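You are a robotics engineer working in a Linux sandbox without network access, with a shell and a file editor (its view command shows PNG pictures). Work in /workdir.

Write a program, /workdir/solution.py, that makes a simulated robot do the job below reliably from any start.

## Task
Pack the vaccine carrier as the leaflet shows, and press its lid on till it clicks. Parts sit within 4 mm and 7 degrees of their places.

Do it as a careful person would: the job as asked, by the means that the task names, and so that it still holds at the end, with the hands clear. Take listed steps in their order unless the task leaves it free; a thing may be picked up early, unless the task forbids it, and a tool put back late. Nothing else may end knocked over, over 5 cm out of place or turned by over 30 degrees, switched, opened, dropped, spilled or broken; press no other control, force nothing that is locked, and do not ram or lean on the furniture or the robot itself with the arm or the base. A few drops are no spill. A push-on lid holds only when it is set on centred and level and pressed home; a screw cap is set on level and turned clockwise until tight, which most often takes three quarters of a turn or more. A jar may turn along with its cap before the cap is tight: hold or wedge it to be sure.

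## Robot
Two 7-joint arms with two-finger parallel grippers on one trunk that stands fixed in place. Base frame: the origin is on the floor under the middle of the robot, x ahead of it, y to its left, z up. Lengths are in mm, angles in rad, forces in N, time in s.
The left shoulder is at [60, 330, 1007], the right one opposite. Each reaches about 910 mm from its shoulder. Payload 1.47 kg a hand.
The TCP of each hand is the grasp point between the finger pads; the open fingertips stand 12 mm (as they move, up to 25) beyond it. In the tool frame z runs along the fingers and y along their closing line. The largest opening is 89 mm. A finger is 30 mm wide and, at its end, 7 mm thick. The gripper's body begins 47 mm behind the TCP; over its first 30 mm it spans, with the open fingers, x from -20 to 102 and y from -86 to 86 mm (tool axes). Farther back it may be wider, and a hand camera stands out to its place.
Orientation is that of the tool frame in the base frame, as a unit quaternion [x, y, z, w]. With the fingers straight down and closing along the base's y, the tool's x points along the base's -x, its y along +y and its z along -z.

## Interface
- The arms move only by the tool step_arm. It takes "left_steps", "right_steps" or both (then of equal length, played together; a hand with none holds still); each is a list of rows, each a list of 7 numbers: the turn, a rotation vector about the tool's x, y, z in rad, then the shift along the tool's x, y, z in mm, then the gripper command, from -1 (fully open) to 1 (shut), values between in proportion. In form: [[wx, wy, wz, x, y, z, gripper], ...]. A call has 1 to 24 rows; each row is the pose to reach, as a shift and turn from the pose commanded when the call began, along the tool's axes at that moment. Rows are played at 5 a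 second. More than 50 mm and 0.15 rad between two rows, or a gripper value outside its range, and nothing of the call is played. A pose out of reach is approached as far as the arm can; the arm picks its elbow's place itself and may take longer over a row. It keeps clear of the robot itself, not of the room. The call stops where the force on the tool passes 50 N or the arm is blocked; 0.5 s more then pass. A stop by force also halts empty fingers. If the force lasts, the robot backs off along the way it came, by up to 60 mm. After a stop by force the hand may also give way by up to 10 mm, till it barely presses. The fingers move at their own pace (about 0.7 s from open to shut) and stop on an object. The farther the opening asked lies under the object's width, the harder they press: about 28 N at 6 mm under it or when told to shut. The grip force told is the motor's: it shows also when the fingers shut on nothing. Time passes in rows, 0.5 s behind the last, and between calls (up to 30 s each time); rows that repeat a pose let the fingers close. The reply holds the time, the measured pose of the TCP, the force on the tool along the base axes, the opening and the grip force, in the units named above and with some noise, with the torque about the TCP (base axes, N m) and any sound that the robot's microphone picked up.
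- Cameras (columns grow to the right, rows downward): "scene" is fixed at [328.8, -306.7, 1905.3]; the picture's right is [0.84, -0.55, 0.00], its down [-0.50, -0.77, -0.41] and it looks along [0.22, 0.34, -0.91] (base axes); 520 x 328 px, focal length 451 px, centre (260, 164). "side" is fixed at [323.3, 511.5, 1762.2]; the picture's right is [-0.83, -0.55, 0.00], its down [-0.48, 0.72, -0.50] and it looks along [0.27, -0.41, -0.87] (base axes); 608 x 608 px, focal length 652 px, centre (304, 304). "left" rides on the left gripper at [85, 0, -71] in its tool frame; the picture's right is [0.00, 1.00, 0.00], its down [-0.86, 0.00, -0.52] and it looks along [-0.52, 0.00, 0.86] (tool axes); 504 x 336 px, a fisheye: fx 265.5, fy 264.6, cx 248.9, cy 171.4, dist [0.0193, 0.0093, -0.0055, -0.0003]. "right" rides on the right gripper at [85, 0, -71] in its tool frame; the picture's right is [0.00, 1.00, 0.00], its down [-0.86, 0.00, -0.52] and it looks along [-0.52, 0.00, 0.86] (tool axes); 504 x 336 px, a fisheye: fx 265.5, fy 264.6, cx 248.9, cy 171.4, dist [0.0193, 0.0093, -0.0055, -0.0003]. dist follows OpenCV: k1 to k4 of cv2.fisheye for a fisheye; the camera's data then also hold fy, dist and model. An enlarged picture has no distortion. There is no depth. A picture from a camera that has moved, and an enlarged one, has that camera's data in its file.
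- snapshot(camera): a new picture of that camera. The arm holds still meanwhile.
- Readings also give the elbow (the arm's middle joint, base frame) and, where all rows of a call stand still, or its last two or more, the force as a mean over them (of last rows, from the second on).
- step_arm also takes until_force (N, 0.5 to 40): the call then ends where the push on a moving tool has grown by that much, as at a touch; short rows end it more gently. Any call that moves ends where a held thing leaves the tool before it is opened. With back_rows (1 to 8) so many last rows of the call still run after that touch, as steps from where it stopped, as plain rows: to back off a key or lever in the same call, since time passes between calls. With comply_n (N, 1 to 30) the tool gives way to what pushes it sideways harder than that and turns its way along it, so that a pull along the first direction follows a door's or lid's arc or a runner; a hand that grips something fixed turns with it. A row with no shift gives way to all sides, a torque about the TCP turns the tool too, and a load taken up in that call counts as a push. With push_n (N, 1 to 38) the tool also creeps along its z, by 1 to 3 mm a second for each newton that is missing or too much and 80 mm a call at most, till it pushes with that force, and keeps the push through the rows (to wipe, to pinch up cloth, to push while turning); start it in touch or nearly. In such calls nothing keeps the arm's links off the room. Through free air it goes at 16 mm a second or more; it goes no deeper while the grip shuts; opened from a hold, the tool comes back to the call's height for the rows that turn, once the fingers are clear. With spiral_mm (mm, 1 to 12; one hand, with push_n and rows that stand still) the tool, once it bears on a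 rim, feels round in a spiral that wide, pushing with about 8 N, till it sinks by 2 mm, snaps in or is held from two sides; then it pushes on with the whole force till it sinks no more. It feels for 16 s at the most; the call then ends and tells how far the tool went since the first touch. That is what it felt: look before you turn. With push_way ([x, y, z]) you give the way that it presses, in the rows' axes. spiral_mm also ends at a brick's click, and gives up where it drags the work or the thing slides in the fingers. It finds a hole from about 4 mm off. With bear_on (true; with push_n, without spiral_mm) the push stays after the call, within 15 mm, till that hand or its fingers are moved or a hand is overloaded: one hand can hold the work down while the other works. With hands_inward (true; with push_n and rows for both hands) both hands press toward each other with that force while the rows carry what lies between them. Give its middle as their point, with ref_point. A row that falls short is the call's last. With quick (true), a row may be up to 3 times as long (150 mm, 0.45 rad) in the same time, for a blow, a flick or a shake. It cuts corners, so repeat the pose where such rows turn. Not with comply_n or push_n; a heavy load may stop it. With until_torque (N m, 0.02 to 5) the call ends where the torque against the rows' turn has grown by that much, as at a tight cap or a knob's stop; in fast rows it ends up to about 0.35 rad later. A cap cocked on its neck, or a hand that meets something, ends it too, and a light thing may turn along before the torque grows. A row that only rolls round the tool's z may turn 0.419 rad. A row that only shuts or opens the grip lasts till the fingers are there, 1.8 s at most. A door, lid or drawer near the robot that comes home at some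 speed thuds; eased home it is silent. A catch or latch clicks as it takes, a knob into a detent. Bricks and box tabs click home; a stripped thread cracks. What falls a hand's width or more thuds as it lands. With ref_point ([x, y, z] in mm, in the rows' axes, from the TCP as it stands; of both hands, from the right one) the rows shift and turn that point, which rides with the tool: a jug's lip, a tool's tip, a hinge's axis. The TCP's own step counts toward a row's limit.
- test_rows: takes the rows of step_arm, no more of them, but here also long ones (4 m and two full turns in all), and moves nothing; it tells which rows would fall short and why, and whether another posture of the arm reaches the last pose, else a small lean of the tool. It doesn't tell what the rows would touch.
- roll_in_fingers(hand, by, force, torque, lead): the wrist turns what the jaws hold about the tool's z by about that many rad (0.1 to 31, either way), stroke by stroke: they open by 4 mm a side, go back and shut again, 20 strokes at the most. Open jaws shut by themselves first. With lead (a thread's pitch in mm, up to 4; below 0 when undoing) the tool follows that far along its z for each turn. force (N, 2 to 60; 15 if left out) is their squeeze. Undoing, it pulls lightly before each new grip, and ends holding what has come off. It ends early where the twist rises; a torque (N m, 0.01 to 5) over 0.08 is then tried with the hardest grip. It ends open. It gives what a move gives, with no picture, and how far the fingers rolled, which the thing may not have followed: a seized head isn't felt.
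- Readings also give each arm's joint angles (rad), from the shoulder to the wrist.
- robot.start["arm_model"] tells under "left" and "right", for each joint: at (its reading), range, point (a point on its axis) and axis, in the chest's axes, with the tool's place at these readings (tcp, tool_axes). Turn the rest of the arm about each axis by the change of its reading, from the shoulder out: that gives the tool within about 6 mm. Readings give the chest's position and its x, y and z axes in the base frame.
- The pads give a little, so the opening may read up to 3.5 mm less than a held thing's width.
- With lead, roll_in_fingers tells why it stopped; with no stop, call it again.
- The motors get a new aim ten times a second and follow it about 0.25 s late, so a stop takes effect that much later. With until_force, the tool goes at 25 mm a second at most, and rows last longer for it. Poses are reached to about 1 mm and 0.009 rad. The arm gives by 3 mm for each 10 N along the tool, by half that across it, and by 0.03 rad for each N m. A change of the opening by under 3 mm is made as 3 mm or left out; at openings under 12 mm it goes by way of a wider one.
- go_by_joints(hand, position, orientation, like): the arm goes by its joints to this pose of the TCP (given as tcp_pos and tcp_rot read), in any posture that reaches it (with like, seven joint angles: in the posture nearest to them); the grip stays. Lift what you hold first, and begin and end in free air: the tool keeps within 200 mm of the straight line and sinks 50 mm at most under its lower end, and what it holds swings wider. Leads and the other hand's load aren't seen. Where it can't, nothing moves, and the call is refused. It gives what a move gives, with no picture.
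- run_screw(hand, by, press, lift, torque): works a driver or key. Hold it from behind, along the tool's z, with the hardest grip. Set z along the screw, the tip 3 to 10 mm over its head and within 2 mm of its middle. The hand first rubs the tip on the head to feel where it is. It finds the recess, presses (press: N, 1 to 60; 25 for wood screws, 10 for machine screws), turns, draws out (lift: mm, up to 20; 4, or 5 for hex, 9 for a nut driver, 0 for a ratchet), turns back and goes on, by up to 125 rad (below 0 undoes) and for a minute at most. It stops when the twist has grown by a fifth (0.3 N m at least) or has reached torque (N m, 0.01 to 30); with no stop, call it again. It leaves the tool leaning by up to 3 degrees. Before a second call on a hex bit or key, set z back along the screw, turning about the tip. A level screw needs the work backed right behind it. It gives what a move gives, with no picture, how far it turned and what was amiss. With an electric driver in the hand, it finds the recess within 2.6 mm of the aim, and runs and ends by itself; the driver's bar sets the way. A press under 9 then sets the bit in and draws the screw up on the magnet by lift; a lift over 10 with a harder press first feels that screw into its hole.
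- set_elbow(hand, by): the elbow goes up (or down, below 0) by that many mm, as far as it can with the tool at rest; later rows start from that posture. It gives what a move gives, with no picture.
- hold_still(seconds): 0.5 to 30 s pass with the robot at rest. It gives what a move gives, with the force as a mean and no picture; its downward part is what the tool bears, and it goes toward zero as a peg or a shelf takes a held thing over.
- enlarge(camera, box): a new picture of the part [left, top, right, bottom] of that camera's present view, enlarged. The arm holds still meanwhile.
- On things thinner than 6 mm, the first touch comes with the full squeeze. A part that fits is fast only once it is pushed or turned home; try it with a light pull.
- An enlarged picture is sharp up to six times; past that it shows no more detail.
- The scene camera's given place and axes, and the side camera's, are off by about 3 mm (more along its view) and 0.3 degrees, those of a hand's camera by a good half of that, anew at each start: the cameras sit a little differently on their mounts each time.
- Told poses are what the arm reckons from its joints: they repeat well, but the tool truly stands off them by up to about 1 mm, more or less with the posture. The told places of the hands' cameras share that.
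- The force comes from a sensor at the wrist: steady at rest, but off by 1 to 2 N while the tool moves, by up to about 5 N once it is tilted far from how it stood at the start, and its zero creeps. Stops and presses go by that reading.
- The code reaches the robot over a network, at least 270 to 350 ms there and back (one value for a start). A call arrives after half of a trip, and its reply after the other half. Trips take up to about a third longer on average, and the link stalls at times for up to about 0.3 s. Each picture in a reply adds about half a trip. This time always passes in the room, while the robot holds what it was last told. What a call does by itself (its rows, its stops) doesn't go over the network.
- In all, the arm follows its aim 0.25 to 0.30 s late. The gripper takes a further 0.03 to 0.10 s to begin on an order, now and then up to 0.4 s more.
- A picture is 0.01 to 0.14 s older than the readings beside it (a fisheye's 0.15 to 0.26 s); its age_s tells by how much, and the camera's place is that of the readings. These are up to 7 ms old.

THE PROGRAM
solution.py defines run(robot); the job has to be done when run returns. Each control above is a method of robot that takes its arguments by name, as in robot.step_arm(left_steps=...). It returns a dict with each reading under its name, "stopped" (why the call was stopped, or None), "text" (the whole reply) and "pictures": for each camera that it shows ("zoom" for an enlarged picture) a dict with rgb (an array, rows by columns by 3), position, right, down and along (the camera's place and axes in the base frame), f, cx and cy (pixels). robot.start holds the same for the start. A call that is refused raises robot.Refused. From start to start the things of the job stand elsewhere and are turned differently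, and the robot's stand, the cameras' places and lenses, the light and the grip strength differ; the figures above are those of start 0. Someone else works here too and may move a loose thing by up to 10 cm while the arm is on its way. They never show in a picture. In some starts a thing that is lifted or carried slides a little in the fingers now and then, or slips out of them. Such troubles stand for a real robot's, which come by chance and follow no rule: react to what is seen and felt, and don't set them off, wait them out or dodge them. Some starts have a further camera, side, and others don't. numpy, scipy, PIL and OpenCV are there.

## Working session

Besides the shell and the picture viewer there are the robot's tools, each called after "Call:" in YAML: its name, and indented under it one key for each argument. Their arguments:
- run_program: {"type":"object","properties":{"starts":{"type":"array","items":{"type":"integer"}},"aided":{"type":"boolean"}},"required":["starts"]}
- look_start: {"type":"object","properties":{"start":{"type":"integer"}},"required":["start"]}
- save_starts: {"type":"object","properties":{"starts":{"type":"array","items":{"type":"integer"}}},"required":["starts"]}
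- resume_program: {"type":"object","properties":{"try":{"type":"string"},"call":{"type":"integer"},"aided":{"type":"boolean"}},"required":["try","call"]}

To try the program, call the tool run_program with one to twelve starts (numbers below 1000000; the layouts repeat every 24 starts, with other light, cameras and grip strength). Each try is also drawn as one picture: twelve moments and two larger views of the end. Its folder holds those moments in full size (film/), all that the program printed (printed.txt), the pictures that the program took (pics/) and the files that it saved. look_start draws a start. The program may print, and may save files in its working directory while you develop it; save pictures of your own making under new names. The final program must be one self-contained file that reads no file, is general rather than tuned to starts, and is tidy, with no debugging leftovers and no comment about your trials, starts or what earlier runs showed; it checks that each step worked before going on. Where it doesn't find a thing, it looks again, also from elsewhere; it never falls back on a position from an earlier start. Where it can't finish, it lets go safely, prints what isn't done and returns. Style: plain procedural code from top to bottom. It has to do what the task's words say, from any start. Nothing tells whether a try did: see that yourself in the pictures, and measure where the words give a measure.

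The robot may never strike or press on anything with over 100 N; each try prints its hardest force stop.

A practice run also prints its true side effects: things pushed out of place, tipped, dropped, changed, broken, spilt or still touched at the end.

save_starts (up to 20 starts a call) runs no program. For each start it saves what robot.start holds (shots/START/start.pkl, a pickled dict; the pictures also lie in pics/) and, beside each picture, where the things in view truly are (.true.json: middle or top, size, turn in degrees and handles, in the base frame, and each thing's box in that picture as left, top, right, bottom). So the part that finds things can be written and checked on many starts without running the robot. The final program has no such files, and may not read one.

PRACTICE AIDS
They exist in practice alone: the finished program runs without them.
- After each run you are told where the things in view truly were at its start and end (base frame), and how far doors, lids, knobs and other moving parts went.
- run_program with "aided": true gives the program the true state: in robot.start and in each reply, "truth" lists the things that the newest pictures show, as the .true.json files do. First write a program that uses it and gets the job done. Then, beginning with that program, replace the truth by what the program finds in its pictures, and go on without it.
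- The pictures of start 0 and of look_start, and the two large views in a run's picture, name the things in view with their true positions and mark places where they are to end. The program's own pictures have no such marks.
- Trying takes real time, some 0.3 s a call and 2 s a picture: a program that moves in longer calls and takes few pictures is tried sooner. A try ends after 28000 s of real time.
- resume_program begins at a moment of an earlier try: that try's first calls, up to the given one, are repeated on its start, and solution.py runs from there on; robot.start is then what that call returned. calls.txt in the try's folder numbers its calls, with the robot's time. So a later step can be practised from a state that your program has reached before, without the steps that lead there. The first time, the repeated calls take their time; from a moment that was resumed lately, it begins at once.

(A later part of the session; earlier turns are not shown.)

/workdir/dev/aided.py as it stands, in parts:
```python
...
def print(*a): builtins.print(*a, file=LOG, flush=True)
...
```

Call:
run_program:
  starts: [12,13,14,15,16,17,18,19,20,21,22,23]

```text
start 12: the program ran to its end; ended at 517 s after 275 calls; force stops 0; side effects: none; picture: runs/021_start12/film.png
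truly, at the start (base frame, mm): vaccine carrier middle [720.0, -85.0, 794.0], turned -74.0 degrees; ice pack middle [603.0, -299.0, 797.0], turned -93.0 degrees; ice pack middle [659.0, -303.0, 797.0], turned -93.0 degrees; ice pack middle [715.0, -306.0, 797.0], turned -93.0 degrees; ice pack middle [771.0, -309.0, 797.0], turned -93.0 degrees; vial holder middle [589.0, 290.0, 774.0], turned -93.0 degrees; temperature logger middle [585.0, 202.0, 771.0], turned -3.0 degrees; foam pad middle [581.0, 132.0, 756.0], turned -93.0 degrees; carrier lid middle [750.0, 202.0, 776.0], turned -93.0 degrees
truly, at the end (base frame, mm): vaccine carrier middle [592.0, -86.0, 794.0], turned -89.0 degrees; ice pack middle [651.0, -86.0, 812.0], turned -89.0 degrees; ice pack middle [592.0, -147.0, 812.0], turned -179.0 degrees; ice pack middle [591.0, -27.0, 812.0], turned -179.0 degrees; ice pack middle [532.0, -88.0, 812.0], turned -90.0 degrees; vial holder middle [591.0, -85.0, 790.0], turned -90.0 degrees; temperature logger middle [591.0, -84.0, 809.0], turned -34.0 degrees; foam pad middle [593.0, -85.0, 852.0], turned -89.0 degrees; carrier lid middle [592.0, -86.0, 872.0], turned -89.0 degrees; green t-shirt middle [647.0, -563.0, 792.0], its own corners (two of the hem, then the upper outer ends) [[758.0, -538.0, 795.0], [754.0, -614.0, 789.0], [675.0, -630.0, 791.0], [678.0, -501.0, 792.0]], the middle of its top edge [759.0, -561.0, 791.0], 28% lying open; folded green t-shirt middle [666.0, -560.0, 771.0], turned -89.0 degrees; folded green t-shirt middle [665.0, -568.0, 750.0], turned -91.0 degrees; ice pack rack middle [687.0, -304.0, 755.0], turned -93.0 degrees; white kit tray middle [690.0, 205.0, 744.0], turned -93.0 degrees
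The carrier is packed and its lid clicked home.

start 13: the program ran to its end; ended at 492 s after 277 calls; force stops 0; side effects: none; picture: runs/021_start13/film.png
truly, at the start (base frame, mm): vaccine carrier middle [713.0, -30.0, 794.0], turned -75.0 degrees; ice pack middle [596.0, -229.0, 797.0], turned -107.0 degrees; ice pack middle [650.0, -246.0, 797.0], turned -107.0 degrees; ice pack middle [703.0, -262.0, 797.0], turned -107.0 degrees; ice pack middle [757.0, -279.0, 797.0], turned -107.0 degrees; vial holder middle [604.0, 329.0, 774.0], turned -92.0 degrees; temperature logger middle [601.0, 253.0, 771.0], turned -92.0 degrees; foam pad middle [598.0, 171.0, 756.0], turned -92.0 degrees; carrier lid middle [766.0, 242.0, 776.0], turned -92.0 degrees; ice pack rack middle [676.0, -254.0, 755.0], turned -107.0 degrees; white kit tray middle [706.0, 245.0, 744.0], turned -92.0 degrees
truly, at the end (base frame, mm): vaccine carrier middle [593.0, -30.0, 794.0], turned -89.0 degrees; ice pack middle [652.0, -29.0, 812.0], turned -90.0 degrees; ice pack middle [595.0, -90.0, 812.0], turned -179.0 degrees; ice pack middle [592.0, 28.0, 812.0], turned -179.0 degrees; ice pack middle [533.0, -31.0, 812.0], turned -89.0 degrees; vial holder middle [592.0, -30.0, 790.0], turned -89.0 degrees; temperature logger middle [592.0, -29.0, 809.0], turned -112.0 degrees; foam pad middle [593.0, -31.0, 852.0], turned 1.0 degrees; carrier lid middle [593.0, -30.0, 872.0], turned -89.0 degrees; green t-shirt middle [647.0, -513.0, 792.0], its own corners (two of the hem, then the upper outer ends) [[757.0, -488.0, 795.0], [754.0, -564.0, 789.0], [675.0, -580.0, 791.0], [678.0, -451.0, 792.0]], the middle of its top edge [759.0, -511.0, 791.0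], 28% lying open; folded green t-shirt middle [666.0, -510.0, 771.0], turned -89.0 degrees; folded green t-shirt middle [665.0, -519.0, 750.0], turned -91.0 degrees; ice pack rack middle [676.0, -254.0, 755.0], turned -107.0 degrees; white kit tray middle [706.0, 245.0, 744.0], turned -92.0 degrees
The carrier is packed and its lid clicked home.

start 14: the program ran to its end; ended at 510 s after 273 calls; force stops 0; side effects: none; picture: runs/021_start14/film.png
truly, at the start (base frame, mm): vaccine carrier middle [729.0, -57.0, 794.0], turned -88.0 degrees; ice pack middle [594.0, -269.0, 797.0], turned -80.0 degrees; ice pack middle [649.0, -259.0, 797.0], turned -80.0 degrees; ice pack middle [704.0, -248.0, 797.0], turned -80.0 degrees; ice pack middle [759.0, -238.0, 797.0], turned -80.0 degrees; vial holder middle [585.0, 325.0, 774.0], turned -88.0 degrees; temperature logger middle [631.0, 247.0, 771.0], turned 162.0 degrees; foam pad middle [591.0, 167.0, 756.0], turned -88.0 degrees; carrier lid middle [753.0, 252.0, 776.0], turned -88.0 degrees; ice pack rack middle [676.0, -253.0, 755.0], turned -80.0 degrees
truly, at the end (base frame, mm): vaccine carrier middle [594.0, -57.0, 794.0], turned -89.0 degrees; ice pack middle [654.0, -57.0, 812.0], turned 92.0 degrees; ice pack middle [594.0, -116.0, 812.0], turned 1.0 degrees; ice pack middle [593.0, 2.0, 812.0], turned 1.0 degrees; ice pack middle [534.0, -59.0, 812.0], turned 90.0 degrees; vial holder middle [594.0, -57.0, 790.0], turned -89.0 degrees; temperature logger middle [594.0, -57.0, 809.0], turned 135.0 degrees; foam pad middle [595.0, -58.0, 852.0], turned -90.0 degrees; carrier lid middle [594.0, -57.0, 872.0], turned -89.0 degrees; green t-shirt middle [647.0, -513.0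, 792.0], its own corners (two of the hem, then the upper outer ends) [[757.0, -488.0, 795.0], [754.0, -564.0, 789.0], [675.0, -580.0, 791.0], [678.0, -451.0, 792.0]], the middle of its top edge [759.0, -511.0, 791.0], 28% lying open; folded green t-shirt middle [666.0, -510.0, 771.0], turned -89.0 degrees; folded green t-shirt middle [665.0, -519.0, 750.0], turned -91.0 degrees; ice pack rack middle [675.0, -254.0, 755.0], turned -80.0 degrees; white kit tray middle [693.0, 250.0, 744.0], turned -88.0 degrees
The carrier is packed and its lid clicked home.

start 15: the program ran to its end; ended at 471 s after 261 calls; force stops 0; side effects: none; picture: runs/021_start15/film.png
truly, at the start (base frame, mm): vaccine carrier middle [741.0, -43.0, 794.0], turned -120.0 degrees; ice pack middle [595.0, -278.0, 797.0], turned -89.0 degrees; ice pack middle [651.0, -277.0, 797.0], turned -89.0 degrees; ice pack middle [707.0, -275.0, 797.0], turned -89.0 degrees; ice pack middle [763.0, -274.0, 797.0], turned -89.0 degrees; vial holder middle [594.0, 327.0, 774.0], turned -87.0 degrees; temperature logger middle [626.0, 255.0, 771.0], turned 36.0 degrees; foam pad middle [602.0, 169.0, 756.0], turned -87.0 degrees; carrier lid middle [763.0, 255.0, 776.0], turned -87.0 degrees; green t-shirt middle [647.0, -513.0, 792.0], its own corners (two of the hem, then the upper outer ends) [[757.0, -488.0, 795.0], [754.0, -564.0, 789.0], [675.0, -580.0, 791.0], [678.0, -451.0, 792.0]], the middle of its top edge [759.0, -511.0, 791.0], 28% lying open; white kit tray middle [703.0, 252.0, 744.0], turned -87.0 degrees
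truly, at the end (base frame, mm): vaccine carrier middle [592.0, -44.0, 794.0], turned -90.0 degrees; ice pack middle [651.0, -44.0, 812.0], turned -89.0 degrees; ice pack middle [592.0, -104.0, 812.0], turned -180.0 degrees; ice pack middle [593.0, 15.0, 812.0], turned 180.0 degrees; ice pack middle [533.0, -44.0, 812.0], turned -90.0 degrees; vial holder middle [591.0, -42.0, 790.0], turned -90.0 degrees; temperature logger middle [590.0, -43.0, 809.0], turned 18.0 degrees; foam pad middle [594.0, -44.0, 852.0], turned -90.0 degrees; carrier lid middle [592.0, -44.0, 872.0], turned -90.0 degrees; green t-shirt middle [647.0, -513.0, 792.0], its own corners (two of the hem, then the upper outer ends) [[757.0, -488.0, 795.0], [754.0, -564.0, 789.0], [675.0, -580.0, 791.0], [678.0, -451.0, 792.0]], the middle of its top edge [759.0, -511.0, 791.0], 28% lying open; folded green t-shirt middle [666.0, -510.0, 771.0], turned -89.0 degrees; folded green t-shirt middle [665.0, -519.0, 750.0], turned -91.0 degrees; ice pack rack middle [679.0, -276.0, 755.0], turned -89.0 degrees; white kit tray middle [703.0, 252.0, 744.0], turned -87.0 degrees
The carrier is packed and its lid clicked home.

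start 16: the program ran to its end; ended at 494 s after 274 calls; force stops 0; side effects: none; picture: runs/021_start16/film.png
truly, at the start (base frame, mm): vaccine carrier middle [722.0, -71.0, 794.0], turned -76.0 degrees; ice pack middle [602.0, -271.0, 797.0], turned -87.0 degrees; ice pack middle [658.0, -269.0, 797.0], turned -87.0 degrees; ice pack middle [714.0, -266.0, 797.0], turned -87.0 degrees; ice pack middle [770.0, -263.0, 797.0], turned -87.0 degrees; vial holder middle [612.0, 329.0, 774.0], turned -92.0 degrees; temperature logger middle [608.0, 253.0, 771.0], turned -92.0 degrees; foam pad middle [605.0, 171.0, 756.0], turned -92.0 degrees; carrier lid middle [773.0, 242.0, 776.0], turned -92.0 degrees; green t-shirt middle [647.0, -513.0, 792.0], its own corners (two of the hem, then the upper outer ends) [[757.0, -488.0, 795.0], [754.0, -564.0, 789.0], [675.0, -580.0, 791.0], [678.0, -451.0, 792.0]], the middle of its top edge [759.0, -511.0, 791.0], 28% lying open; folded green t-shirt middle [666.0, -510.0, 771.0], turned -89.0 degrees; folded green t-shirt middle [665.0, -519.0, 750.0], turned -91.0 degrees
truly, at the end (base frame, mm): vaccine carrier middle [592.0, -72.0, 794.0], turned -90.0 degrees; ice pack middle [652.0, -71.0, 812.0], turned -90.0 degrees; ice pack middle [592.0, -133.0, 812.0], turned -180.0 degrees; ice pack middle [593.0, -11.0, 812.0], turned -180.0 degrees; ice pack middle [533.0, -73.0, 812.0], turned -91.0 degrees; vial holder middle [591.0, -72.0, 790.0], turned -90.0 degrees; temperature logger middle [590.0, -72.0, 809.0], turned -112.0 degrees; foam pad middle [591.0, -73.0, 852.0], turned 0.0 degrees; carrier lid middle [592.0, -72.0, 872.0], turned -90.0 degrees; green t-shirt middle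 [647.0, -513.0, 792.0], its own corners (two of the hem, then the upper outer ends) [[757.0, -488.0, 795.0], [754.0, -564.0, 789.0], [675.0, -580.0, 791.0], [678.0, -451.0, 792.0]], the middle of its top edge [759.0, -511.0, 791.0], 28% lying open; folded green t-shirt middle [666.0, -510.0, 771.0], turned -89.0 degrees; folded green t-shirt middle [665.0, -519.0, 750.0], turned -91.0 degrees; ice pack rack middle [673.0, -268.0, 755.0], turned -88.0 degrees; white kit tray middle [713.0, 245.0, 744.0], turned -92.0 degrees
The carrier is packed and its lid clicked home.

start 17: the program ran to its end; ended at 485 s after 268 calls; force stops 0; side effects: none; picture: runs/021_start17/film.png
truly, at the start (base frame, mm): vaccine carrier middle [681.0, -82.0, 794.0], turned -93.0 degrees; ice pack middle [613.0, -264.0, 797.0], turned -111.0 degrees; ice pack middle [666.0, -285.0, 797.0], turned -111.0 degrees; ice pack middle [718.0, -305.0, 797.0], turned -111.0 degrees; ice pack middle [770.0, -325.0, 797.0], turned -111.0 degrees; vial holder middle [594.0, 273.0, 774.0], turned -91.0 degrees; temperature logger middle [634.0, 185.0, 771.0], turned 169.0 degrees; foam pad middle [590.0, 115.0, 756.0], turned -91.0 degrees; carrier lid middle [757.0, 189.0, 776.0], turned -91.0 degrees; green t-shirt middle [647.0, -563.0, 792.0], its own corners (two of the hem, then the upper outer ends) [[757.0, -538.0, 795.0], [754.0, -614.0, 789.0], [675.0, -630.0, 791.0], [678.0, -501.0, 792.0]], the middle of its top edge [759.0, -561.0, 791.0], 28% lying open; folded green t-shirt middle [666.0, -560.0, 771.0], turned -89.0 degrees; folded green t-shirt middle [665.0, -569.0, 750.0], turned -91.0 degrees
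truly, at the end (base frame, mm): vaccine carrier middle [593.0, -84.0, 794.0], turned -90.0 degrees; ice pack middle [652.0, -84.0, 812.0], turned -89.0 degrees; ice pack middle [592.0, -142.0, 812.0], turned -180.0 degrees; ice pack middle [592.0, -24.0, 812.0], turned -180.0 degrees; ice pack middle [533.0, -83.0, 812.0], turned -90.0 degrees; vial holder middle [593.0, -85.0, 790.0], turned -90.0 degrees; temperature logger middle [593.0, -85.0, 809.0], turned 143.0 degrees; foam pad middle [594.0, -83.0, 852.0], turned -180.0 degrees; carrier lid middle [593.0, -84.0, 872.0], turned -90.0 degrees; green t-shirt middle [647.0, -563.0, 792.0], its own corners (two of the hem, then the upper outer ends) [[757.0, -538.0, 795.0], [754.0, -614.0, 789.0], [675.0, -630.0, 791.0], [678.0, -501.0, 792.0]], the middle of its top edge [759.0, -561.0, 791.0], 28% lying open; folded green t-shirt middle [666.0, -560.0, 771.0], turned -89.0 degrees; folded green t-shirt middle [665.0, -569.0, 750.0], turned -91.0 degrees; ice pack rack middle [691.0, -294.0, 755.0], turned -111.0 degrees; white kit tray middle [697.0, 190.0, 744.0], turned -91.0 degrees
The carrier is packed and its lid clicked home.

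start 18: the program ran to its end; ended at 505 s after 277 calls; force stops 0; side effects: none; picture: runs/021_start18/film.png
truly, at the start (base frame, mm): vaccine carrier middle [686.0, -43.0, 794.0], turned -90.0 degrees; ice pack middle [593.0, -224.0, 797.0], turned -100.0 degrees; ice pack middle [648.0, -233.0, 797.0], turned -100.0 degrees; ice pack middle [703.0, -243.0, 797.0], turned -100.0 degrees; ice pack middle [759.0, -253.0, 797.0], turned -100.0 degrees; vial holder middle [595.0, 316.0, 774.0], turned -88.0 degrees; temperature logger middle [586.0, 236.0, 771.0], turned -166.0 degrees; foam pad middle [601.0, 158.0, 756.0], turned -88.0 degrees; carrier lid middle [763.0, 243.0, 776.0], turned -88.0 degrees; green t-shirt middle [647.0, -513.0, 792.0], its own corners (two of the hem, then the upper outer ends) [[757.0, -488.0, 795.0], [754.0, -564.0, 789.0], [675.0, -580.0, 791.0], [678.0, -451.0, 792.0]], the middle of its top edge [759.0, -511.0, 791.0], 28% lying open; white kit tray middle [703.0, 240.0, 744.0], turned -88.0 degrees; folded green t-shirt middle [666.0, -510.0, 771.0], turned -89.0 degrees; folded green t-shirt middle [665.0, -519.0, 750.0], turned -91.0 degrees
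truly, at the end (base frame, mm): vaccine carrier middle [596.0, -44.0, 794.0], turned -89.0 degrees; ice pack middle [654.0, -44.0, 812.0], turned -89.0 degrees; ice pack middle [596.0, -105.0, 812.0], turned -179.0 degrees; ice pack middle [595.0, 15.0, 812.0], turned -179.0 degrees; ice pack middle [536.0, -43.0, 812.0], turned -89.0 degrees; vial holder middle [595.0, -44.0, 790.0], turned -89.0 degrees; temperature logger middle [594.0, -44.0, 809.0], turned 177.0 degrees; foam pad middle [598.0, -43.0, 852.0], turned -89.0 degrees; carrier lid middle [595.0, -44.0, 872.0], turned -89.0 degrees; green t-shirt middle [647.0, -513.0, 792.0], its own corners (two of the hem, then the upper outer ends) [[757.0, -488.0, 795.0], [754.0, -564.0, 789.0], [675.0, -580.0, 791.0], [678.0, -451.0, 792.0]], the middle of its top edge [759.0, -511.0, 791.0], 28% lying open; folded green t-shirt middle [666.0, -510.0, 771.0], turned -89.0 degrees; folded green t-shirt middle [665.0, -519.0, 750.0], turned -91.0 degrees; ice pack rack middle [676.0, -238.0, 755.0], turned -100.0 degrees; white kit tray middle [703.0, 240.0, 744.0], turned -88.0 degrees
The carrier is packed and its lid clicked home.

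start 19: the program ran to its end; ended at 489 s after 270 calls; force stops 0; side effects: none; picture: runs/021_start19/film.png
truly, at the start (base frame, mm): vaccine carrier middle [732.0, -135.0, 794.0], turned -87.0 degrees; ice pack middle [599.0, -371.0, 797.0], turned -71.0 degrees; ice pack middle [652.0, -353.0, 797.0], turned -71.0 degrees; ice pack middle [705.0, -335.0, 797.0], turned -71.0 degrees; ice pack middle [758.0, -316.0, 797.0], turned -71.0 degrees; vial holder middle [595.0, 238.0, 774.0], turned -91.0 degrees; temperature logger middle [626.0, 155.0, 771.0], turned -15.0 degrees; foam pad middle [591.0, 80.0, 756.0], turned -91.0 degrees; carrier lid middle [758.0, 153.0, 776.0], turned -91.0 degrees
truly, at the end (base frame, mm): vaccine carrier middle [593.0, -136.0, 794.0], turned -90.0 degrees; ice pack middle [652.0, -135.0, 812.0], turned 90.0 degrees; ice pack middle [594.0, -195.0, 812.0], turned 1.0 degrees; ice pack middle [593.0, -77.0, 812.0], turned 0.0 degrees; ice pack middle [534.0, -137.0, 812.0], turned 90.0 degrees; vial holder middle [593.0, -137.0, 790.0], turned -90.0 degrees; temperature logger middle [593.0, -137.0, 809.0], turned -46.0 degrees; foam pad middle [595.0, -136.0, 852.0], turned -179.0 degrees; carrier lid middle [593.0, -136.0, 872.0], turned -90.0 degrees; green t-shirt middle [647.0, -613.0, 792.0], its own corners (two of the hem, then the upper outer ends) [[757.0, -588.0, 795.0], [754.0, -664.0, 789.0], [675.0, -680.0, 791.0], [678.0, -551.0, 792.0]], the middle of its top edge [759.0, -611.0, 791.0], 28% lying open; folded green t-shirt middle [666.0, -610.0, 771.0], turned -89.0 degrees; ice pack rack middle [678.0, -344.0, 755.0], turned -71.0 degrees; folded green t-shirt middle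 [665.0, -619.0, 750.0], turned -91.0 degrees; white kit tray middle [698.0, 155.0, 744.0], turned -91.0 degrees
The carrier is packed and its lid clicked home.

start 20: the program ran to its end; ended at 491 s after 274 calls; force stops 0; side effects: none; picture: runs/021_start20/film.png
truly, at the start (base frame, mm): vaccine carrier middle [700.0, -77.0, 794.0], turned -93.0 degrees; ice pack middle [598.0, -269.0, 797.0], turned -86.0 degrees; ice pack middle [654.0, -265.0, 797.0], turned -86.0 degrees; ice pack middle [710.0, -261.0, 797.0], turned -86.0 degrees; ice pack middle [766.0, -257.0, 797.0], turned -86.0 degrees; vial holder middle [581.0, 275.0, 774.0], turned -85.0 degrees; temperature logger middle [607.0, 196.0, 771.0], turned 122.0 degrees; foam pad middle [596.0, 118.0, 756.0], turned -85.0 degrees; carrier lid middle [753.0, 210.0, 776.0], turned -85.0 degrees; green t-shirt middle [647.0, -563.0, 792.0], its own corners (two of the hem, then the upper outer ends) [[757.0, -538.0, 795.0], [754.0, -614.0, 789.0], [675.0, -630.0, 791.0], [678.0, -501.0, 792.0]], the middle of its top edge [759.0, -561.0, 791.0], 28% lying open
truly, at the end (base frame, mm): vaccine carrier middle [593.0, -77.0, 794.0], turned -90.0 degrees; ice pack middle [652.0, -76.0, 812.0], turned -90.0 degrees; ice pack middle [593.0, -138.0, 812.0], turned -180.0 degrees; ice pack middle [594.0, -17.0, 812.0], turned -180.0 degrees; ice pack middle [534.0, -77.0, 812.0], turned -90.0 degrees; vial holder middle [594.0, -78.0, 790.0], turned -89.0 degrees; temperature logger middle [594.0, -78.0, 809.0], turned 91.0 degrees; foam pad middle [593.0, -78.0, 852.0], turned -90.0 degrees; carrier lid middle [593.0, -77.0, 872.0], turned -90.0 degrees; green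 t-shirt middle [647.0, -563.0, 792.0], its own corners (two of the hem, then the upper outer ends) [[757.0, -538.0, 795.0], [754.0, -614.0, 789.0], [675.0, -630.0, 791.0], [678.0, -501.0, 792.0]], the middle of its top edge [759.0, -561.0, 791.0], 28% lying open; folded green t-shirt middle [666.0, -560.0, 771.0], turned -89.0 degrees; folded green t-shirt middle [665.0, -569.0, 750.0], turned -91.0 degrees; ice pack rack middle [672.0, -264.0, 755.0], turned -86.0 degrees; white kit tray middle [693.0, 205.0, 744.0], turned -85.0 degrees
The carrier is packed and its lid clicked home.

start 21: the program ran to its end; ended at 484 s after 275 calls; force stops 0; side effects: none; picture: runs/021_start21/film.png
truly, at the start (base frame, mm): vaccine carrier middle [687.0, 76.0, 794.0], turned -89.0 degrees; ice pack middle [617.0, -168.0, 797.0], turned -94.0 degrees; ice pack middle [673.0, -172.0, 797.0], turned -94.0 degrees; ice pack middle [729.0, -175.0, 797.0], turned -94.0 degrees; ice pack middle [785.0, -179.0, 797.0], turned -94.0 degrees; vial holder middle [590.0, 409.0, 774.0], turned -88.0 degrees; temperature logger middle [576.0, 336.0, 771.0], turned -166.0 degrees; foam pad middle [594.0, 251.0, 756.0], turned -88.0 degrees; carrier lid middle [757.0, 333.0, 776.0], turned -88.0 degrees
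truly, at the end (base frame, mm): vaccine carrier middle [595.0, 75.0, 794.0], turned -90.0 degrees; ice pack middle [656.0, 75.0, 812.0], turned -89.0 degrees; ice pack middle [595.0, 16.0, 812.0], turned 179.0 degrees; ice pack middle [596.0, 134.0, 812.0], turned 180.0 degrees; ice pack middle [535.0, 74.0, 812.0], turned -91.0 degrees; vial holder middle [595.0, 76.0, 790.0], turned -90.0 degrees; temperature logger middle [595.0, 76.0, 809.0], turned 163.0 degrees; foam pad middle [597.0, 73.0, 852.0], turned -90.0 degrees; carrier lid middle [595.0, 75.0, 872.0], turned -90.0 degrees; green t-shirt middle [647.0, -413.0, 792.0], its own corners (two of the hem, then the upper outer ends) [[757.0, -388.0, 795.0], [754.0, -464.0, 789.0], [675.0, -480.0, 791.0], [678.0, -351.0, 792.0]], the middle of its top edge [759.0, -411.0, 791.0], 28% lying open; folded green t-shirt middle [666.0, -410.0, 771.0], turned -89.0 degrees; folded green t-shirt middle [665.0, -419.0, 750.0], turned -91.0 degrees; white kit tray middle [697.0, 331.0, 744.0], turned -88.0 degrees; ice pack rack middle [692.0, -173.0, 755.0], turned -94.0 degrees
The carrier is packed and its lid clicked home.

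start 22: the program ran to its end; ended at 470 s after 262 calls; force stops 0; side effects: none; picture: runs/021_start22/film.png
truly, at the start (base frame, mm): vaccine carrier middle [726.0, -62.0, 794.0], turned -103.0 degrees; ice pack middle [609.0, -257.0, 797.0], turned -109.0 degrees; ice pack middle [662.0, -275.0, 797.0], turned -109.0 degrees; ice pack middle [715.0, -293.0, 797.0], turned -109.0 degrees; ice pack middle [768.0, -311.0, 797.0], turned -109.0 degrees; vial holder middle [596.0, 298.0, 774.0], turned -91.0 degrees; temperature logger middle [612.0, 230.0, 771.0], turned 31.0 degrees; foam pad middle [592.0, 140.0, 756.0], turned -91.0 degrees; carrier lid middle [759.0, 214.0, 776.0], turned -91.0 degrees
truly, at the end (base frame, mm): vaccine carrier middle [594.0, -63.0, 794.0], turned -90.0 degrees; ice pack middle [656.0, -62.0, 812.0], turned -90.0 degrees; ice pack middle [595.0, -122.0, 812.0], turned -180.0 degrees; ice pack middle [593.0, -4.0, 812.0], turned -180.0 degrees; ice pack middle [535.0, -64.0, 812.0], turned -89.0 degrees; vial holder middle [594.0, -63.0, 790.0], turned -90.0 degrees; temperature logger middle [594.0, -63.0, 809.0], turned 13.0 degrees; foam pad middle [594.0, -64.0, 852.0], turned 0.0 degrees; carrier lid middle [594.0, -63.0, 872.0], turned -90.0 degrees; green t-shirt middle [647.0, -513.0, 792.0], its own corners (two of the hem, then the upper outer ends) [[758.0, -488.0, 795.0], [754.0, -564.0, 789.0], [675.0, -580.0, 791.0], [678.0, -451.0, 792.0]], the middle of its top edge [759.0, -511.0, 791.0], 28% lying open; folded green t-shirt middle [666.0, -510.0, 771.0], turned -89.0 degrees; folded green t-shirt middle [665.0, -518.0, 750.0], turned -91.0 degrees; ice pack rack middle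 [689.0, -284.0, 755.0], turned -109.0 degrees; white kit tray middle [699.0, 215.0, 744.0], turned -91.0 degrees
The carrier is packed and its lid clicked home.

start 23: the program ran to its end; ended at 545 s after 296 calls; force stops 0; side effects: none; picture: runs/021_start23/film.png
truly, at the start (base frame, mm): vaccine carrier middle [700.0, -166.0, 794.0], turned -79.0 degrees; ice pack middle [608.0, -366.0, 797.0], turned -102.0 degrees; ice pack middle [663.0, -378.0, 797.0], turned -102.0 degrees; ice pack middle [717.0, -390.0, 797.0], turned -102.0 degrees; ice pack middle [772.0, -402.0, 797.0], turned -102.0 degrees; vial holder middle [589.0, 226.0, 774.0], turned -86.0 degrees; temperature logger middle [594.0, 150.0, 771.0], turned -86.0 degrees; foam pad middle [599.0, 68.0, 756.0], turned -86.0 degrees; carrier lid middle [758.0, 156.0, 776.0], turned -86.0 degrees
truly, at the end (base frame, mm): vaccine carrier middle [591.0, -167.0, 794.0], turned -90.0 degrees; ice pack middle [651.0, -167.0, 812.0], turned -91.0 degrees; ice pack middle [592.0, -228.0, 812.0], turned 179.0 degrees; ice pack middle [590.0, -108.0, 812.0], turned 180.0 degrees; ice pack middle [531.0, -167.0, 812.0], turned -90.0 degrees; vial holder middle [591.0, -168.0, 790.0], turned -90.0 degrees; temperature logger middle [591.0, -167.0, 809.0], turned -121.0 degrees; foam pad middle [591.0, -167.0, 852.0], turned -90.0 degrees; carrier lid middle [591.0, -167.0, 872.0], turned -90.0 degrees; green t-shirt middle [647.0, -613.0, 792.0], its own corners (two of the hem, then the upper outer ends) [[757.0, -588.0, 795.0], [754.0, -664.0, 789.0], [675.0, -680.0, 791.0], [678.0, -551.0, 792.0]], the middle of its top edge [759.0, -611.0, 791.0], 28% lying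 open; ice pack rack middle [680.0, -382.0, 755.0], turned -102.0 degrees; folded green t-shirt middle [666.0, -610.0, 771.0], turned -89.0 degrees; folded green t-shirt middle [665.0, -619.0, 750.0], turned -91.0 degrees; white kit tray middle [699.0, 152.0, 744.0], turned -86.0 degrees
The carrier is packed and its lid clicked home.
```

```bash
cd /workdir; ls runs/021_start23 runs/021_start23/film; ls runs/021_start23/pics | head -8; head -3 runs/021_start23/calls.txt; cat runs/021_start23/printed.txt
for d in runs/020_* runs/021_*; do echo "$d $(awk '{c=substr($4,1,2); printf "%s", (c=="st"?".":c=="sn"?"S":c=="en"?"E":"g")}' $d/calls.txt | sed -E 's/\.+/./g; s/\.//g')"; done
```

```text
runs/021_start23:
calls.txt
film
film.png
pics
printed.txt
solution.py

runs/021_start23/film:
00_0s.png
01_33s.png
02_59s.png
03_82s.png
04_110s.png
05_138s.png
06_186s.png
07_235s.png
08_295s.png
09_366s.png
10_458s.png
11_545s.png
000_left.json
000_left.png
000_right.json
000_right.png
000_scene.json
000_scene.png
000_side.json
000_side.png
1 3.3 s go_by_joints
2 3.7 s snapshot
3 7.3 s go_by_joints
The carrier is packed and its lid clicked home.
runs/020_start59 gSgSSEESSEEEEEESESESEEEEESESESEEEEESESESEEEEESESESEEEEEESESEESEEEEESESEESEEEEESESEESEEEEEEE
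runs/020_start76 gSgSSEESSEEEEEESESESEEEEEESESESEESEEEEESESESEEEEESESESEEEEEESESEESEEEEESESEESEEEEESESEESEEEEEEE
runs/020_start77 gSgSSEESSEEEEEESESESEEEEESESESEESEEEEESESESEEEEESESESEEEEEESESEESEEEEESESEESEEEEESESEESEEEEEEE
runs/021_start12 gSgSSEESSEEEEEESESESEEEEESESESEEEEESESESEEEEESESESEEEEEESESEESEEEEESESEESEESEEEEEESESEESEEEEEEE
runs/021_start13 gSgSSEESSEEEEEESESESEEEEESESESEEEEESESESEEEEESESESEEEEEESESEESEEEEESESEESEEEEESESEESEEESEEEEEEE
runs/021_start14 gSgSSEESSEEEEEESESESEEEEESESESEEEEESESESEEEEESESESEEEEEESESEESEEEEESESEESEEEEESESEESEESEEEEEEE
runs/021_start15 gSgSSEESSEEEEEESESESEEEEESESESEEEEESESESEEEEESESESEEEEEESESEESEEEEESESEESEEEEESESEESEEEEEEE
runs/021_start16 gSgSSEESSEEEEEESESESEEEEESESESEESEEEEESESESEEEEESESESEEEEEESESEESEEEEESESEESEEEEESESEESEEEEEEE
runs/021_start17 gSgSSEESSEEEEEESESESEEEEESESESEEEEESESESEEEEESESESEEEEEESESEESEEEEESESEESEEEEEESESEESEEEEEEEE
runs/021_start18 gSgSSEESSEEEEEESESESEEESEEEEESESESEEEEESESESEEEEESESESEEEEEESESEESEEEEESESEESEEEEESESEESEEEEEEE
runs/021_start19 gSgSSEESSEEEEEESESESEEEEESESESEEEEESESESEEEEESESESEEEEEESESEESEEEEESESEESEEEEEESESEESEEEEEEEE
runs/021_start20 gSgSSEESSEEEEEESESESEEEEESESESEESEEEEESESESEEEEESESESEEEEEESESEESEEEEESESEESEEEEESESEESEEEEEEE
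runs/021_start21 gSgSSEESSEEEEEESESESEEEEESESESEESEEEEESESESEEEEESESESEEEEEESESEESEEEEESESEESEEEEESESEESEEEEEEE
runs/021_start22 gSgSSSEESSEEEEEESESESEEEEESESESEEEEESESESEEEEESESESEEEEEESESEESEEEEESESEESEEEEESESEESEEEEEEE
runs/021_start23 gSgSSEESSEEEEEESESESEEEEESESESEESEEEEESESESEEEEESESESEEESEEEEESESEESEEEEEESESEESEEEEESESEESEEEEEEEE
```

View /workdir/runs/021_start23/film.png

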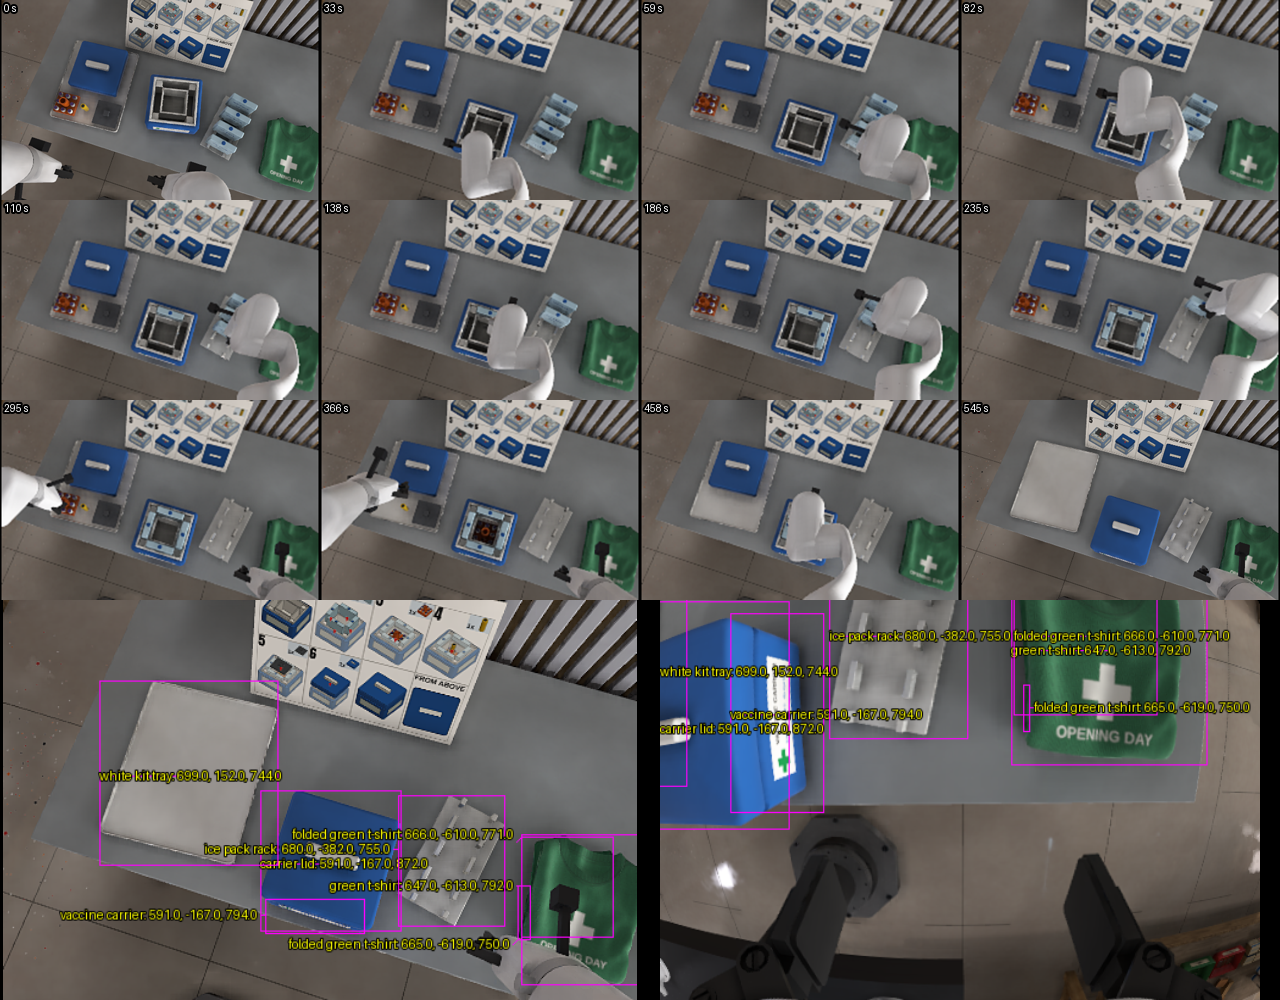

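```bash
cd /workdir && ls runs/021_start12/pics | sed -n '9,14p;150,156p'; python - <<'EOF'
import glob,os
# the looks around each repeated pick
for s,pat,off in ((12,'SEESEESEEEEEESESEESEEEEEEE',3),(13,'SEEESEEEEEEE',0),(14,'SEESEEEEEEE$',0),(18,'SEEESEEEEE',0),(23,'SEEESEEEEE',0)):
    L=[l.split() for l in open(f'runs/021_start{s}/calls.txt')]
    P=[(int(l[0]),l[1],'S' if l[3]=='snapshot' else 'E') for l in L if l[3] in('snapshot','enlarge')]
    q=''.join(p[2] for p in P)+'$'; i=q.rfind(pat)+off
    print(s,P[i:i+7])
EOF
```

```text
002_left.json
002_left.png
005_right.json
005_right.png
007_right.json
007_right.png
240_left.png
243_zoom.json
243_zoom.png
248_zoom.json
248_zoom.png
253_left.json
253_left.png
12 [(204, '375.4', 'S'), (207, '382.1', 'E'), (211, '396.0', 'E'), (216, '407.8', 'S'), (218, '411.5', 'E'), (222, '424.0', 'E'), (225, '428.1', 'E')]
13 [(236, '408.9', 'S'), (239, '420.1', 'E'), (242, '424.0', 'E'), (245, '427.6', 'E'), (251, '438.5', 'S'), (254, '450.4', 'E'), (257, '454.4', 'E')]
14 [(234, '425.6', 'S'), (237, '437.2', 'E'), (240, '441.5', 'E'), (247, '454.6', 'S'), (250, '466.1', 'E'), (253, '470.2', 'E'), (256, '474.2', 'E')]
18 [(53, '104.1', 'S'), (56, '113.7', 'E'), (59, '119.1', 'E'), (62, '123.1', 'E'), (68, '134.2', 'S'), (71, '144.3', 'E'), (74, '149.4', 'E')]
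23 [(154, '280.3', 'S'), (156, '284.9', 'E'), (159, '295.5', 'E'), (162, '299.6', 'E'), (169, '311.7', 'S'), (172, '321.7', 'E'), (175, '325.9', 'E')]
```

```bash
cd /workdir && python - <<'EOF'
import glob,cv2,numpy as np
for s in (12,23):
    L=[l.split() for l in open(f'runs/021_start{s}/calls.txt')]
    P=[(int(l[0]),l[1],'S' if l[3]=='snapshot' else 'E') for l in L if l[3] in('snapshot','enlarge')]
    print(s,' '.join(f'{p[2]}{p[0]}' for p in P if (190<p[0]<235 if s==12 else 120<p[0]<172)))
for s,a,b in ((14,238,247),(12,196,216)):
    print(s,[l.split()[0]+':'+l.split()[1]+l.split()[3][:2] for l in open(f'runs/021_start{s}/calls.txt') if a<=int(l.split()[0])<=b])
EOF
```

```text
12 E191 S192 E200 E201 S204 E207 E211 S216 E218 E222 E225 E228 E230 E232 S233
23 E121 S124 E127 E130 E133 E135 E137 S138 E141 S142 E150 S154 E156 E159 E162 S169
14 ['238:438.7st', '239:441.2st', '240:441.5en', '241:443.3st', '242:445.0st', '243:446.6st', '244:448.4st', '245:449.9st', '246:454.3st', '247:454.6sn']
12 ['196:361.9st', '197:363.6st', '198:366.0st', '199:369.2st', '200:369.6en', '201:370.1en', '202:371.5st', '203:375.1st', '204:375.4sn', '205:378.6st', '206:381.7st', '207:382.1en', '208:383.3st', '209:387.8st', '210:395.6st', '211:396.0en', '212:398.0st', '213:399.7st', '214:404.1st', '215:407.5st', '216:407.8sn']
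```

```bash
cd /workdir && python - <<'EOF'
import glob,cv2,numpy as np
rows=[]
for s,ns in ((12,(204,211,216)),(13,(242,245,251)),(14,(234,240,247)),(18,(59,62,68)),(23,(154,162,169))):
    r=[]
    for n in ns:
        im=cv2.imread(glob.glob(f'runs/021_start{s}/pics/{n:03d}_*.png')[0]); k=min(390/im.shape[1],260/im.shape[0])
        im=cv2.resize(im,None,fx=k,fy=k,interpolation=cv2.INTER_AREA); c=np.zeros((260,390,3),np.uint8); c[:im.shape[0],:im.shape[1]]=im[:260,:390]
        cv2.putText(c,f'{s} #{n}',(4,18),0,0.6,(0,255,255),2); r.append(c)
    rows.append(np.hstack(r))
cv2.imwrite('pics/retries.png',np.vstack(rows))
EOF
for s in 13 18 23 14; do echo -n "$s: "; case $s in 13) a=242;; 18) a=59;; 23) a=162;; 14) a=240;; esac; awk -v a=$a '$1>=a && $1<=a+9 {printf "%s:%s:%s ", $1,$2,substr($4,1,2)}' runs/021_start$s/calls.txt; echo; done
```

```text
13: 242:424.0:en 243:425.6:st 244:427.3:st 245:427.6:en 246:429.9:st 247:431.5:st 248:433.1:st 249:434.1:st 250:438.2:st 251:438.5:sn 
18: 59:119.1:en 60:121.1:st 61:122.8:st 62:123.1:en 63:125.2:st 64:126.8:st 65:128.7:st 66:129.7:st 67:133.8:st 68:134.2:sn 
23: 162:299.6:en 163:301.6:st 164:303.1:st 165:304.8:st 166:306.4:st 167:307.9:st 168:311.3:st 169:311.7:sn 170:315.2:st 171:321.4:st 
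14: 240:441.5:en 241:443.3:st 242:445.0:st 243:446.6:st 244:448.4:st 245:449.9:st 246:454.3:st 247:454.6:sn 248:459.8:st 249:465.7:st Traceback (most recent call last):
  File "<stdin>", line 6, in <module>
IndexError: list index out of range
```

View /workdir/pics/retries.png

```text
The path /workdir/pics/retries.png does not exist. Please provide a valid path.
```

```bash
cd /workdir && ls runs/021_start12/pics/*.png | xargs -n1 basename | tr '\n' ' '; grep -nE "snapshot|enlarge" runs/021_start12/calls.txt | wc -l
```

```text
000_left.png 000_right.png 000_scene.png 000_side.png 002_left.png 005_right.png 007_right.png 011_zoom.png 015_zoom.png 024_right.png 026_right.png 029_zoom.png 034_zoom.png 038_zoom.png 042_zoom.png 045_zoom.png 047_zoom.png 048_right.png 052_zoom.png 053_right.png 064_zoom.png 067_right.png 071_zoom.png 075_zoom.png 079_zoom.png 081_zoom.png 084_zoom.png 085_right.png 088_zoom.png 089_right.png 099_zoom.png 103_right.png 107_zoom.png 110_zoom.png 114_zoom.png 116_zoom.png 118_zoom.png 119_right.png 123_zoom.png 124_right.png 133_zoom.png 137_right.png 140_zoom.png 144_zoom.png 147_zoom.png 149_zoom.png 152_zoom.png 153_right.png 156_zoom.png 157_right.png 166_zoom.png 171_left.png 173_zoom.png 178_zoom.png 181_zoom.png 184_zoom.png 186_zoom.png 189_zoom.png 190_left.png 193_zoom.png 194_left.png 203_zoom.png 204_zoom.png 207_left.png 211_zoom.png 214_zoom.png 217_zoom.png 219_zoom.png 221_zoom.png 222_left.png 226_zoom.png 227_left.png 236_zoom.png 237_zoom.png 240_left.png 243_zoom.png 248_zoom.png 253_left.png 255_zoom.png 260_zoom.png 263_zoom.png 266_zoom.png 268_zoom.png 270_zoom.png 271_left.png 274_zoom.png 275_left.png 284_zoom.png 285_zoom.png 288_left.png 292_zoom.png 295_zoom.png 298_zoom.png 300_zoom.png 302_zoom.png 305_zoom.png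 315_zoom.png 93
```

```bash
cd /workdir && python - <<'EOF'
import glob,cv2,numpy as np
rows=[]
for s,ns in ((12,(204,211,216)),(13,(242,245,251)),(14,(234,240,247)),(18,(59,62,68)),(23,(154,162,169))):
    calls=[int(l.split()[0]) for l in open(f'runs/021_start{s}/calls.txt') if l.split()[3] in('snapshot','enlarge')]
    files=[f for f in sorted(glob.glob(f'runs/021_start{s}/pics/*.png')) if '/000_' not in f]; assert len(files)==len(calls)
    r=[]
    for n in ns:
        im=cv2.imread(files[calls.index(n)]); k=min(390/im.shape[1],260/im.shape[0])
        im=cv2.resize(im,None,fx=k,fy=k,interpolation=cv2.INTER_AREA); c=np.zeros((260,390,3),np.uint8); c[:im.shape[0],:im.shape[1]]=im[:260,:390]
        cv2.putText(c,f'{s} #{n}',(4,18),0,0.6,(0,255,255),2); r.append(c)
    rows.append(np.hstack(r))
cv2.imwrite('pics/retries.png',np.vstack(rows))
EOF
```

```text
(no output)
```

View /workdir/pics/retries.png

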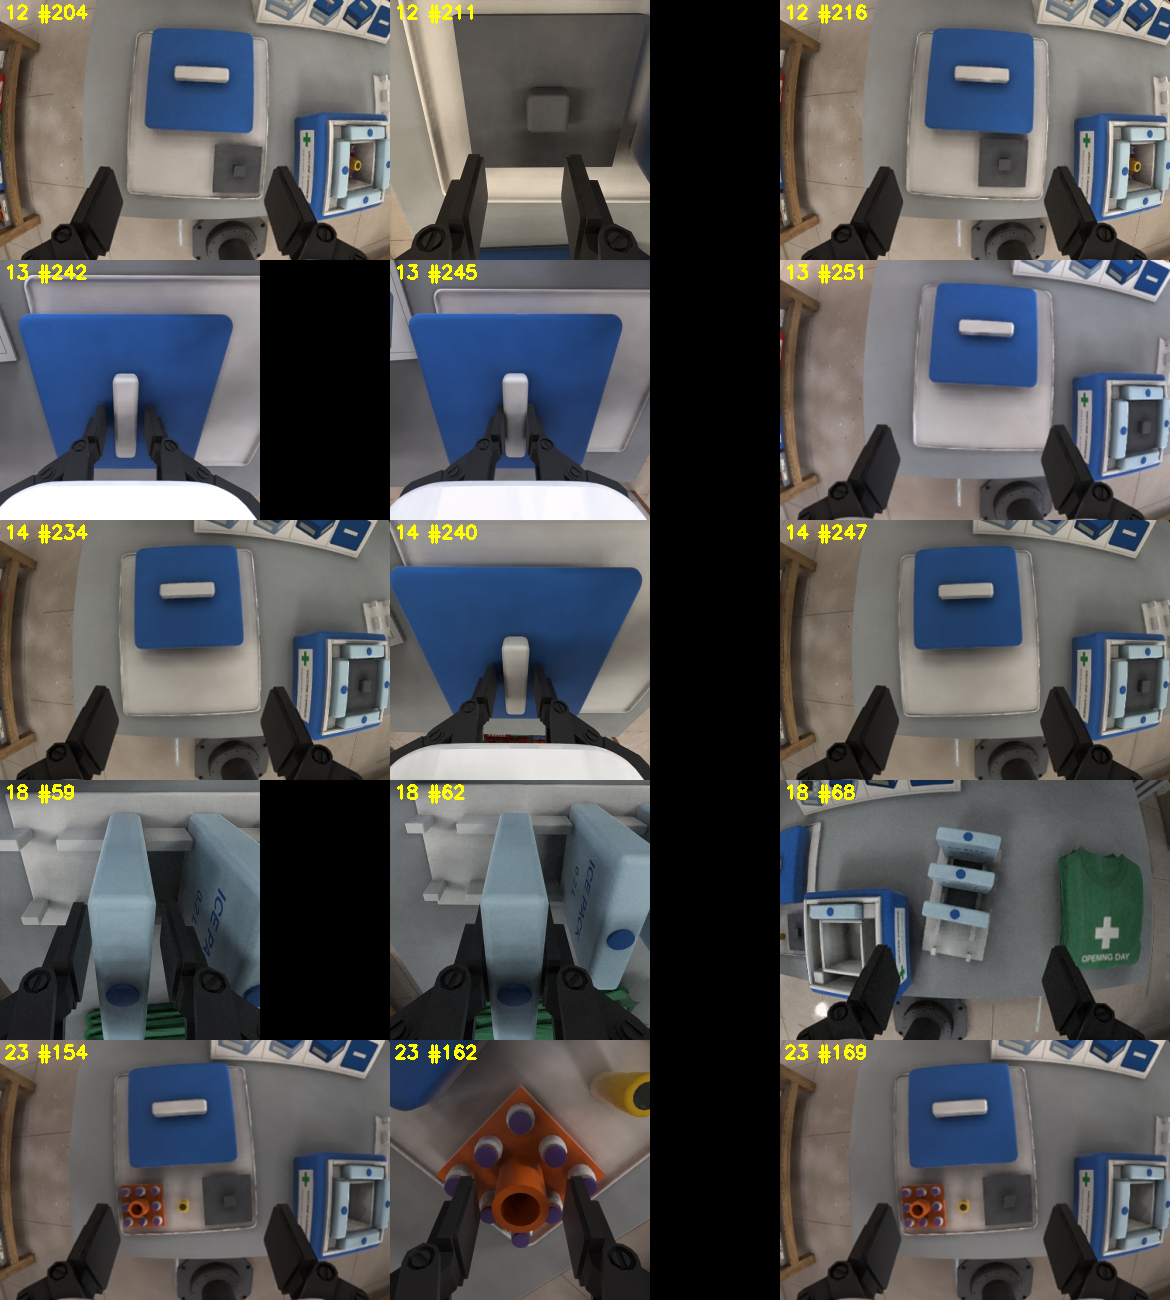

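```bash
cd /workdir && cp solution.py dev/final.py && cat > solution.py <<'EOF'
def run(robot):
    r = robot.start
    print('stopped:', str(r.get('stopped'))[:75], '| heard:', r.get('heard'), '|', [(h, r[h + '_tcp_pos'][2], r[h + '_width']) for h in ('left', 'right')])
EOF
```

```text
(no output)
```

Call:
resume_program:
  try: "021_start13"
  call: 246

```text
start 13: the program ran to its end; ended at 430 s after 0 calls; force stops 0; side effects: none; picture: runs/022_start13/film.png
truly, at the start (base frame, mm): vaccine carrier middle [713.0, -30.0, 794.0], turned -75.0 degrees; ice pack middle [596.0, -229.0, 797.0], turned -107.0 degrees; ice pack middle [650.0, -246.0, 797.0], turned -107.0 degrees; ice pack middle [703.0, -262.0, 797.0], turned -107.0 degrees; ice pack middle [757.0, -279.0, 797.0], turned -107.0 degrees; vial holder middle [604.0, 329.0, 774.0], turned -92.0 degrees; temperature logger middle [601.0, 253.0, 771.0], turned -92.0 degrees; foam pad middle [598.0, 171.0, 756.0], turned -92.0 degrees; carrier lid middle [766.0, 242.0, 776.0], turned -92.0 degrees; ice pack rack middle [676.0, -254.0, 755.0], turned -107.0 degrees; white kit tray middle [706.0, 245.0, 744.0], turned -92.0 degrees
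truly, at the end (base frame, mm): vaccine carrier middle [591.0, -28.0, 794.0], turned -89.0 degrees; ice pack middle [650.0, -28.0, 812.0], turned -90.0 degrees; ice pack middle [594.0, -88.0, 812.0], turned -179.0 degrees; ice pack middle [590.0, 30.0, 812.0], turned -179.0 degrees; ice pack middle [532.0, -29.0, 812.0], turned -89.0 degrees; vial holder middle [591.0, -28.0, 790.0], turned -89.0 degrees; temperature logger middle [590.0, -27.0, 809.0], turned -112.0 degrees; foam pad middle [591.0, -29.0, 852.0], turned 1.0 degrees; carrier lid middle [759.0, 247.0, 776.0], turned -93.0 degrees; white kit tray middle [706.0, 245.0, 744.0], turned -92.0 degrees; green t-shirt middle [647.0, -513.0, 792.0], its own corners (two of the hem, then the upper outer ends) [[757.0, -488.0, 795.0], [754.0, -564.0, 789.0], [675.0, -580.0, 791.0], [678.0, -451.0, 792.0]], the middle of its top edge [759.0, -511.0, 791.0], 28% lying open; folded green t-shirt middle [666.0, -510.0, 771.0], turned -89.0 degrees; folded green t-shirt middle [665.0, -519.0, 750.0], turned -91.0 degrees; ice pack rack middle [676.0, -254.0, 755.0], turned -107.0 degrees; carrier leaflet middle [1000.0, -25.0, 873.0], turned -90.0 degrees
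stopped: stopped in row 6 (left hand): the held thing left the tool; the commanded p | heard: None | [('left', 916.9, 0.0), ('right', 1019.2, 88.9)]
```

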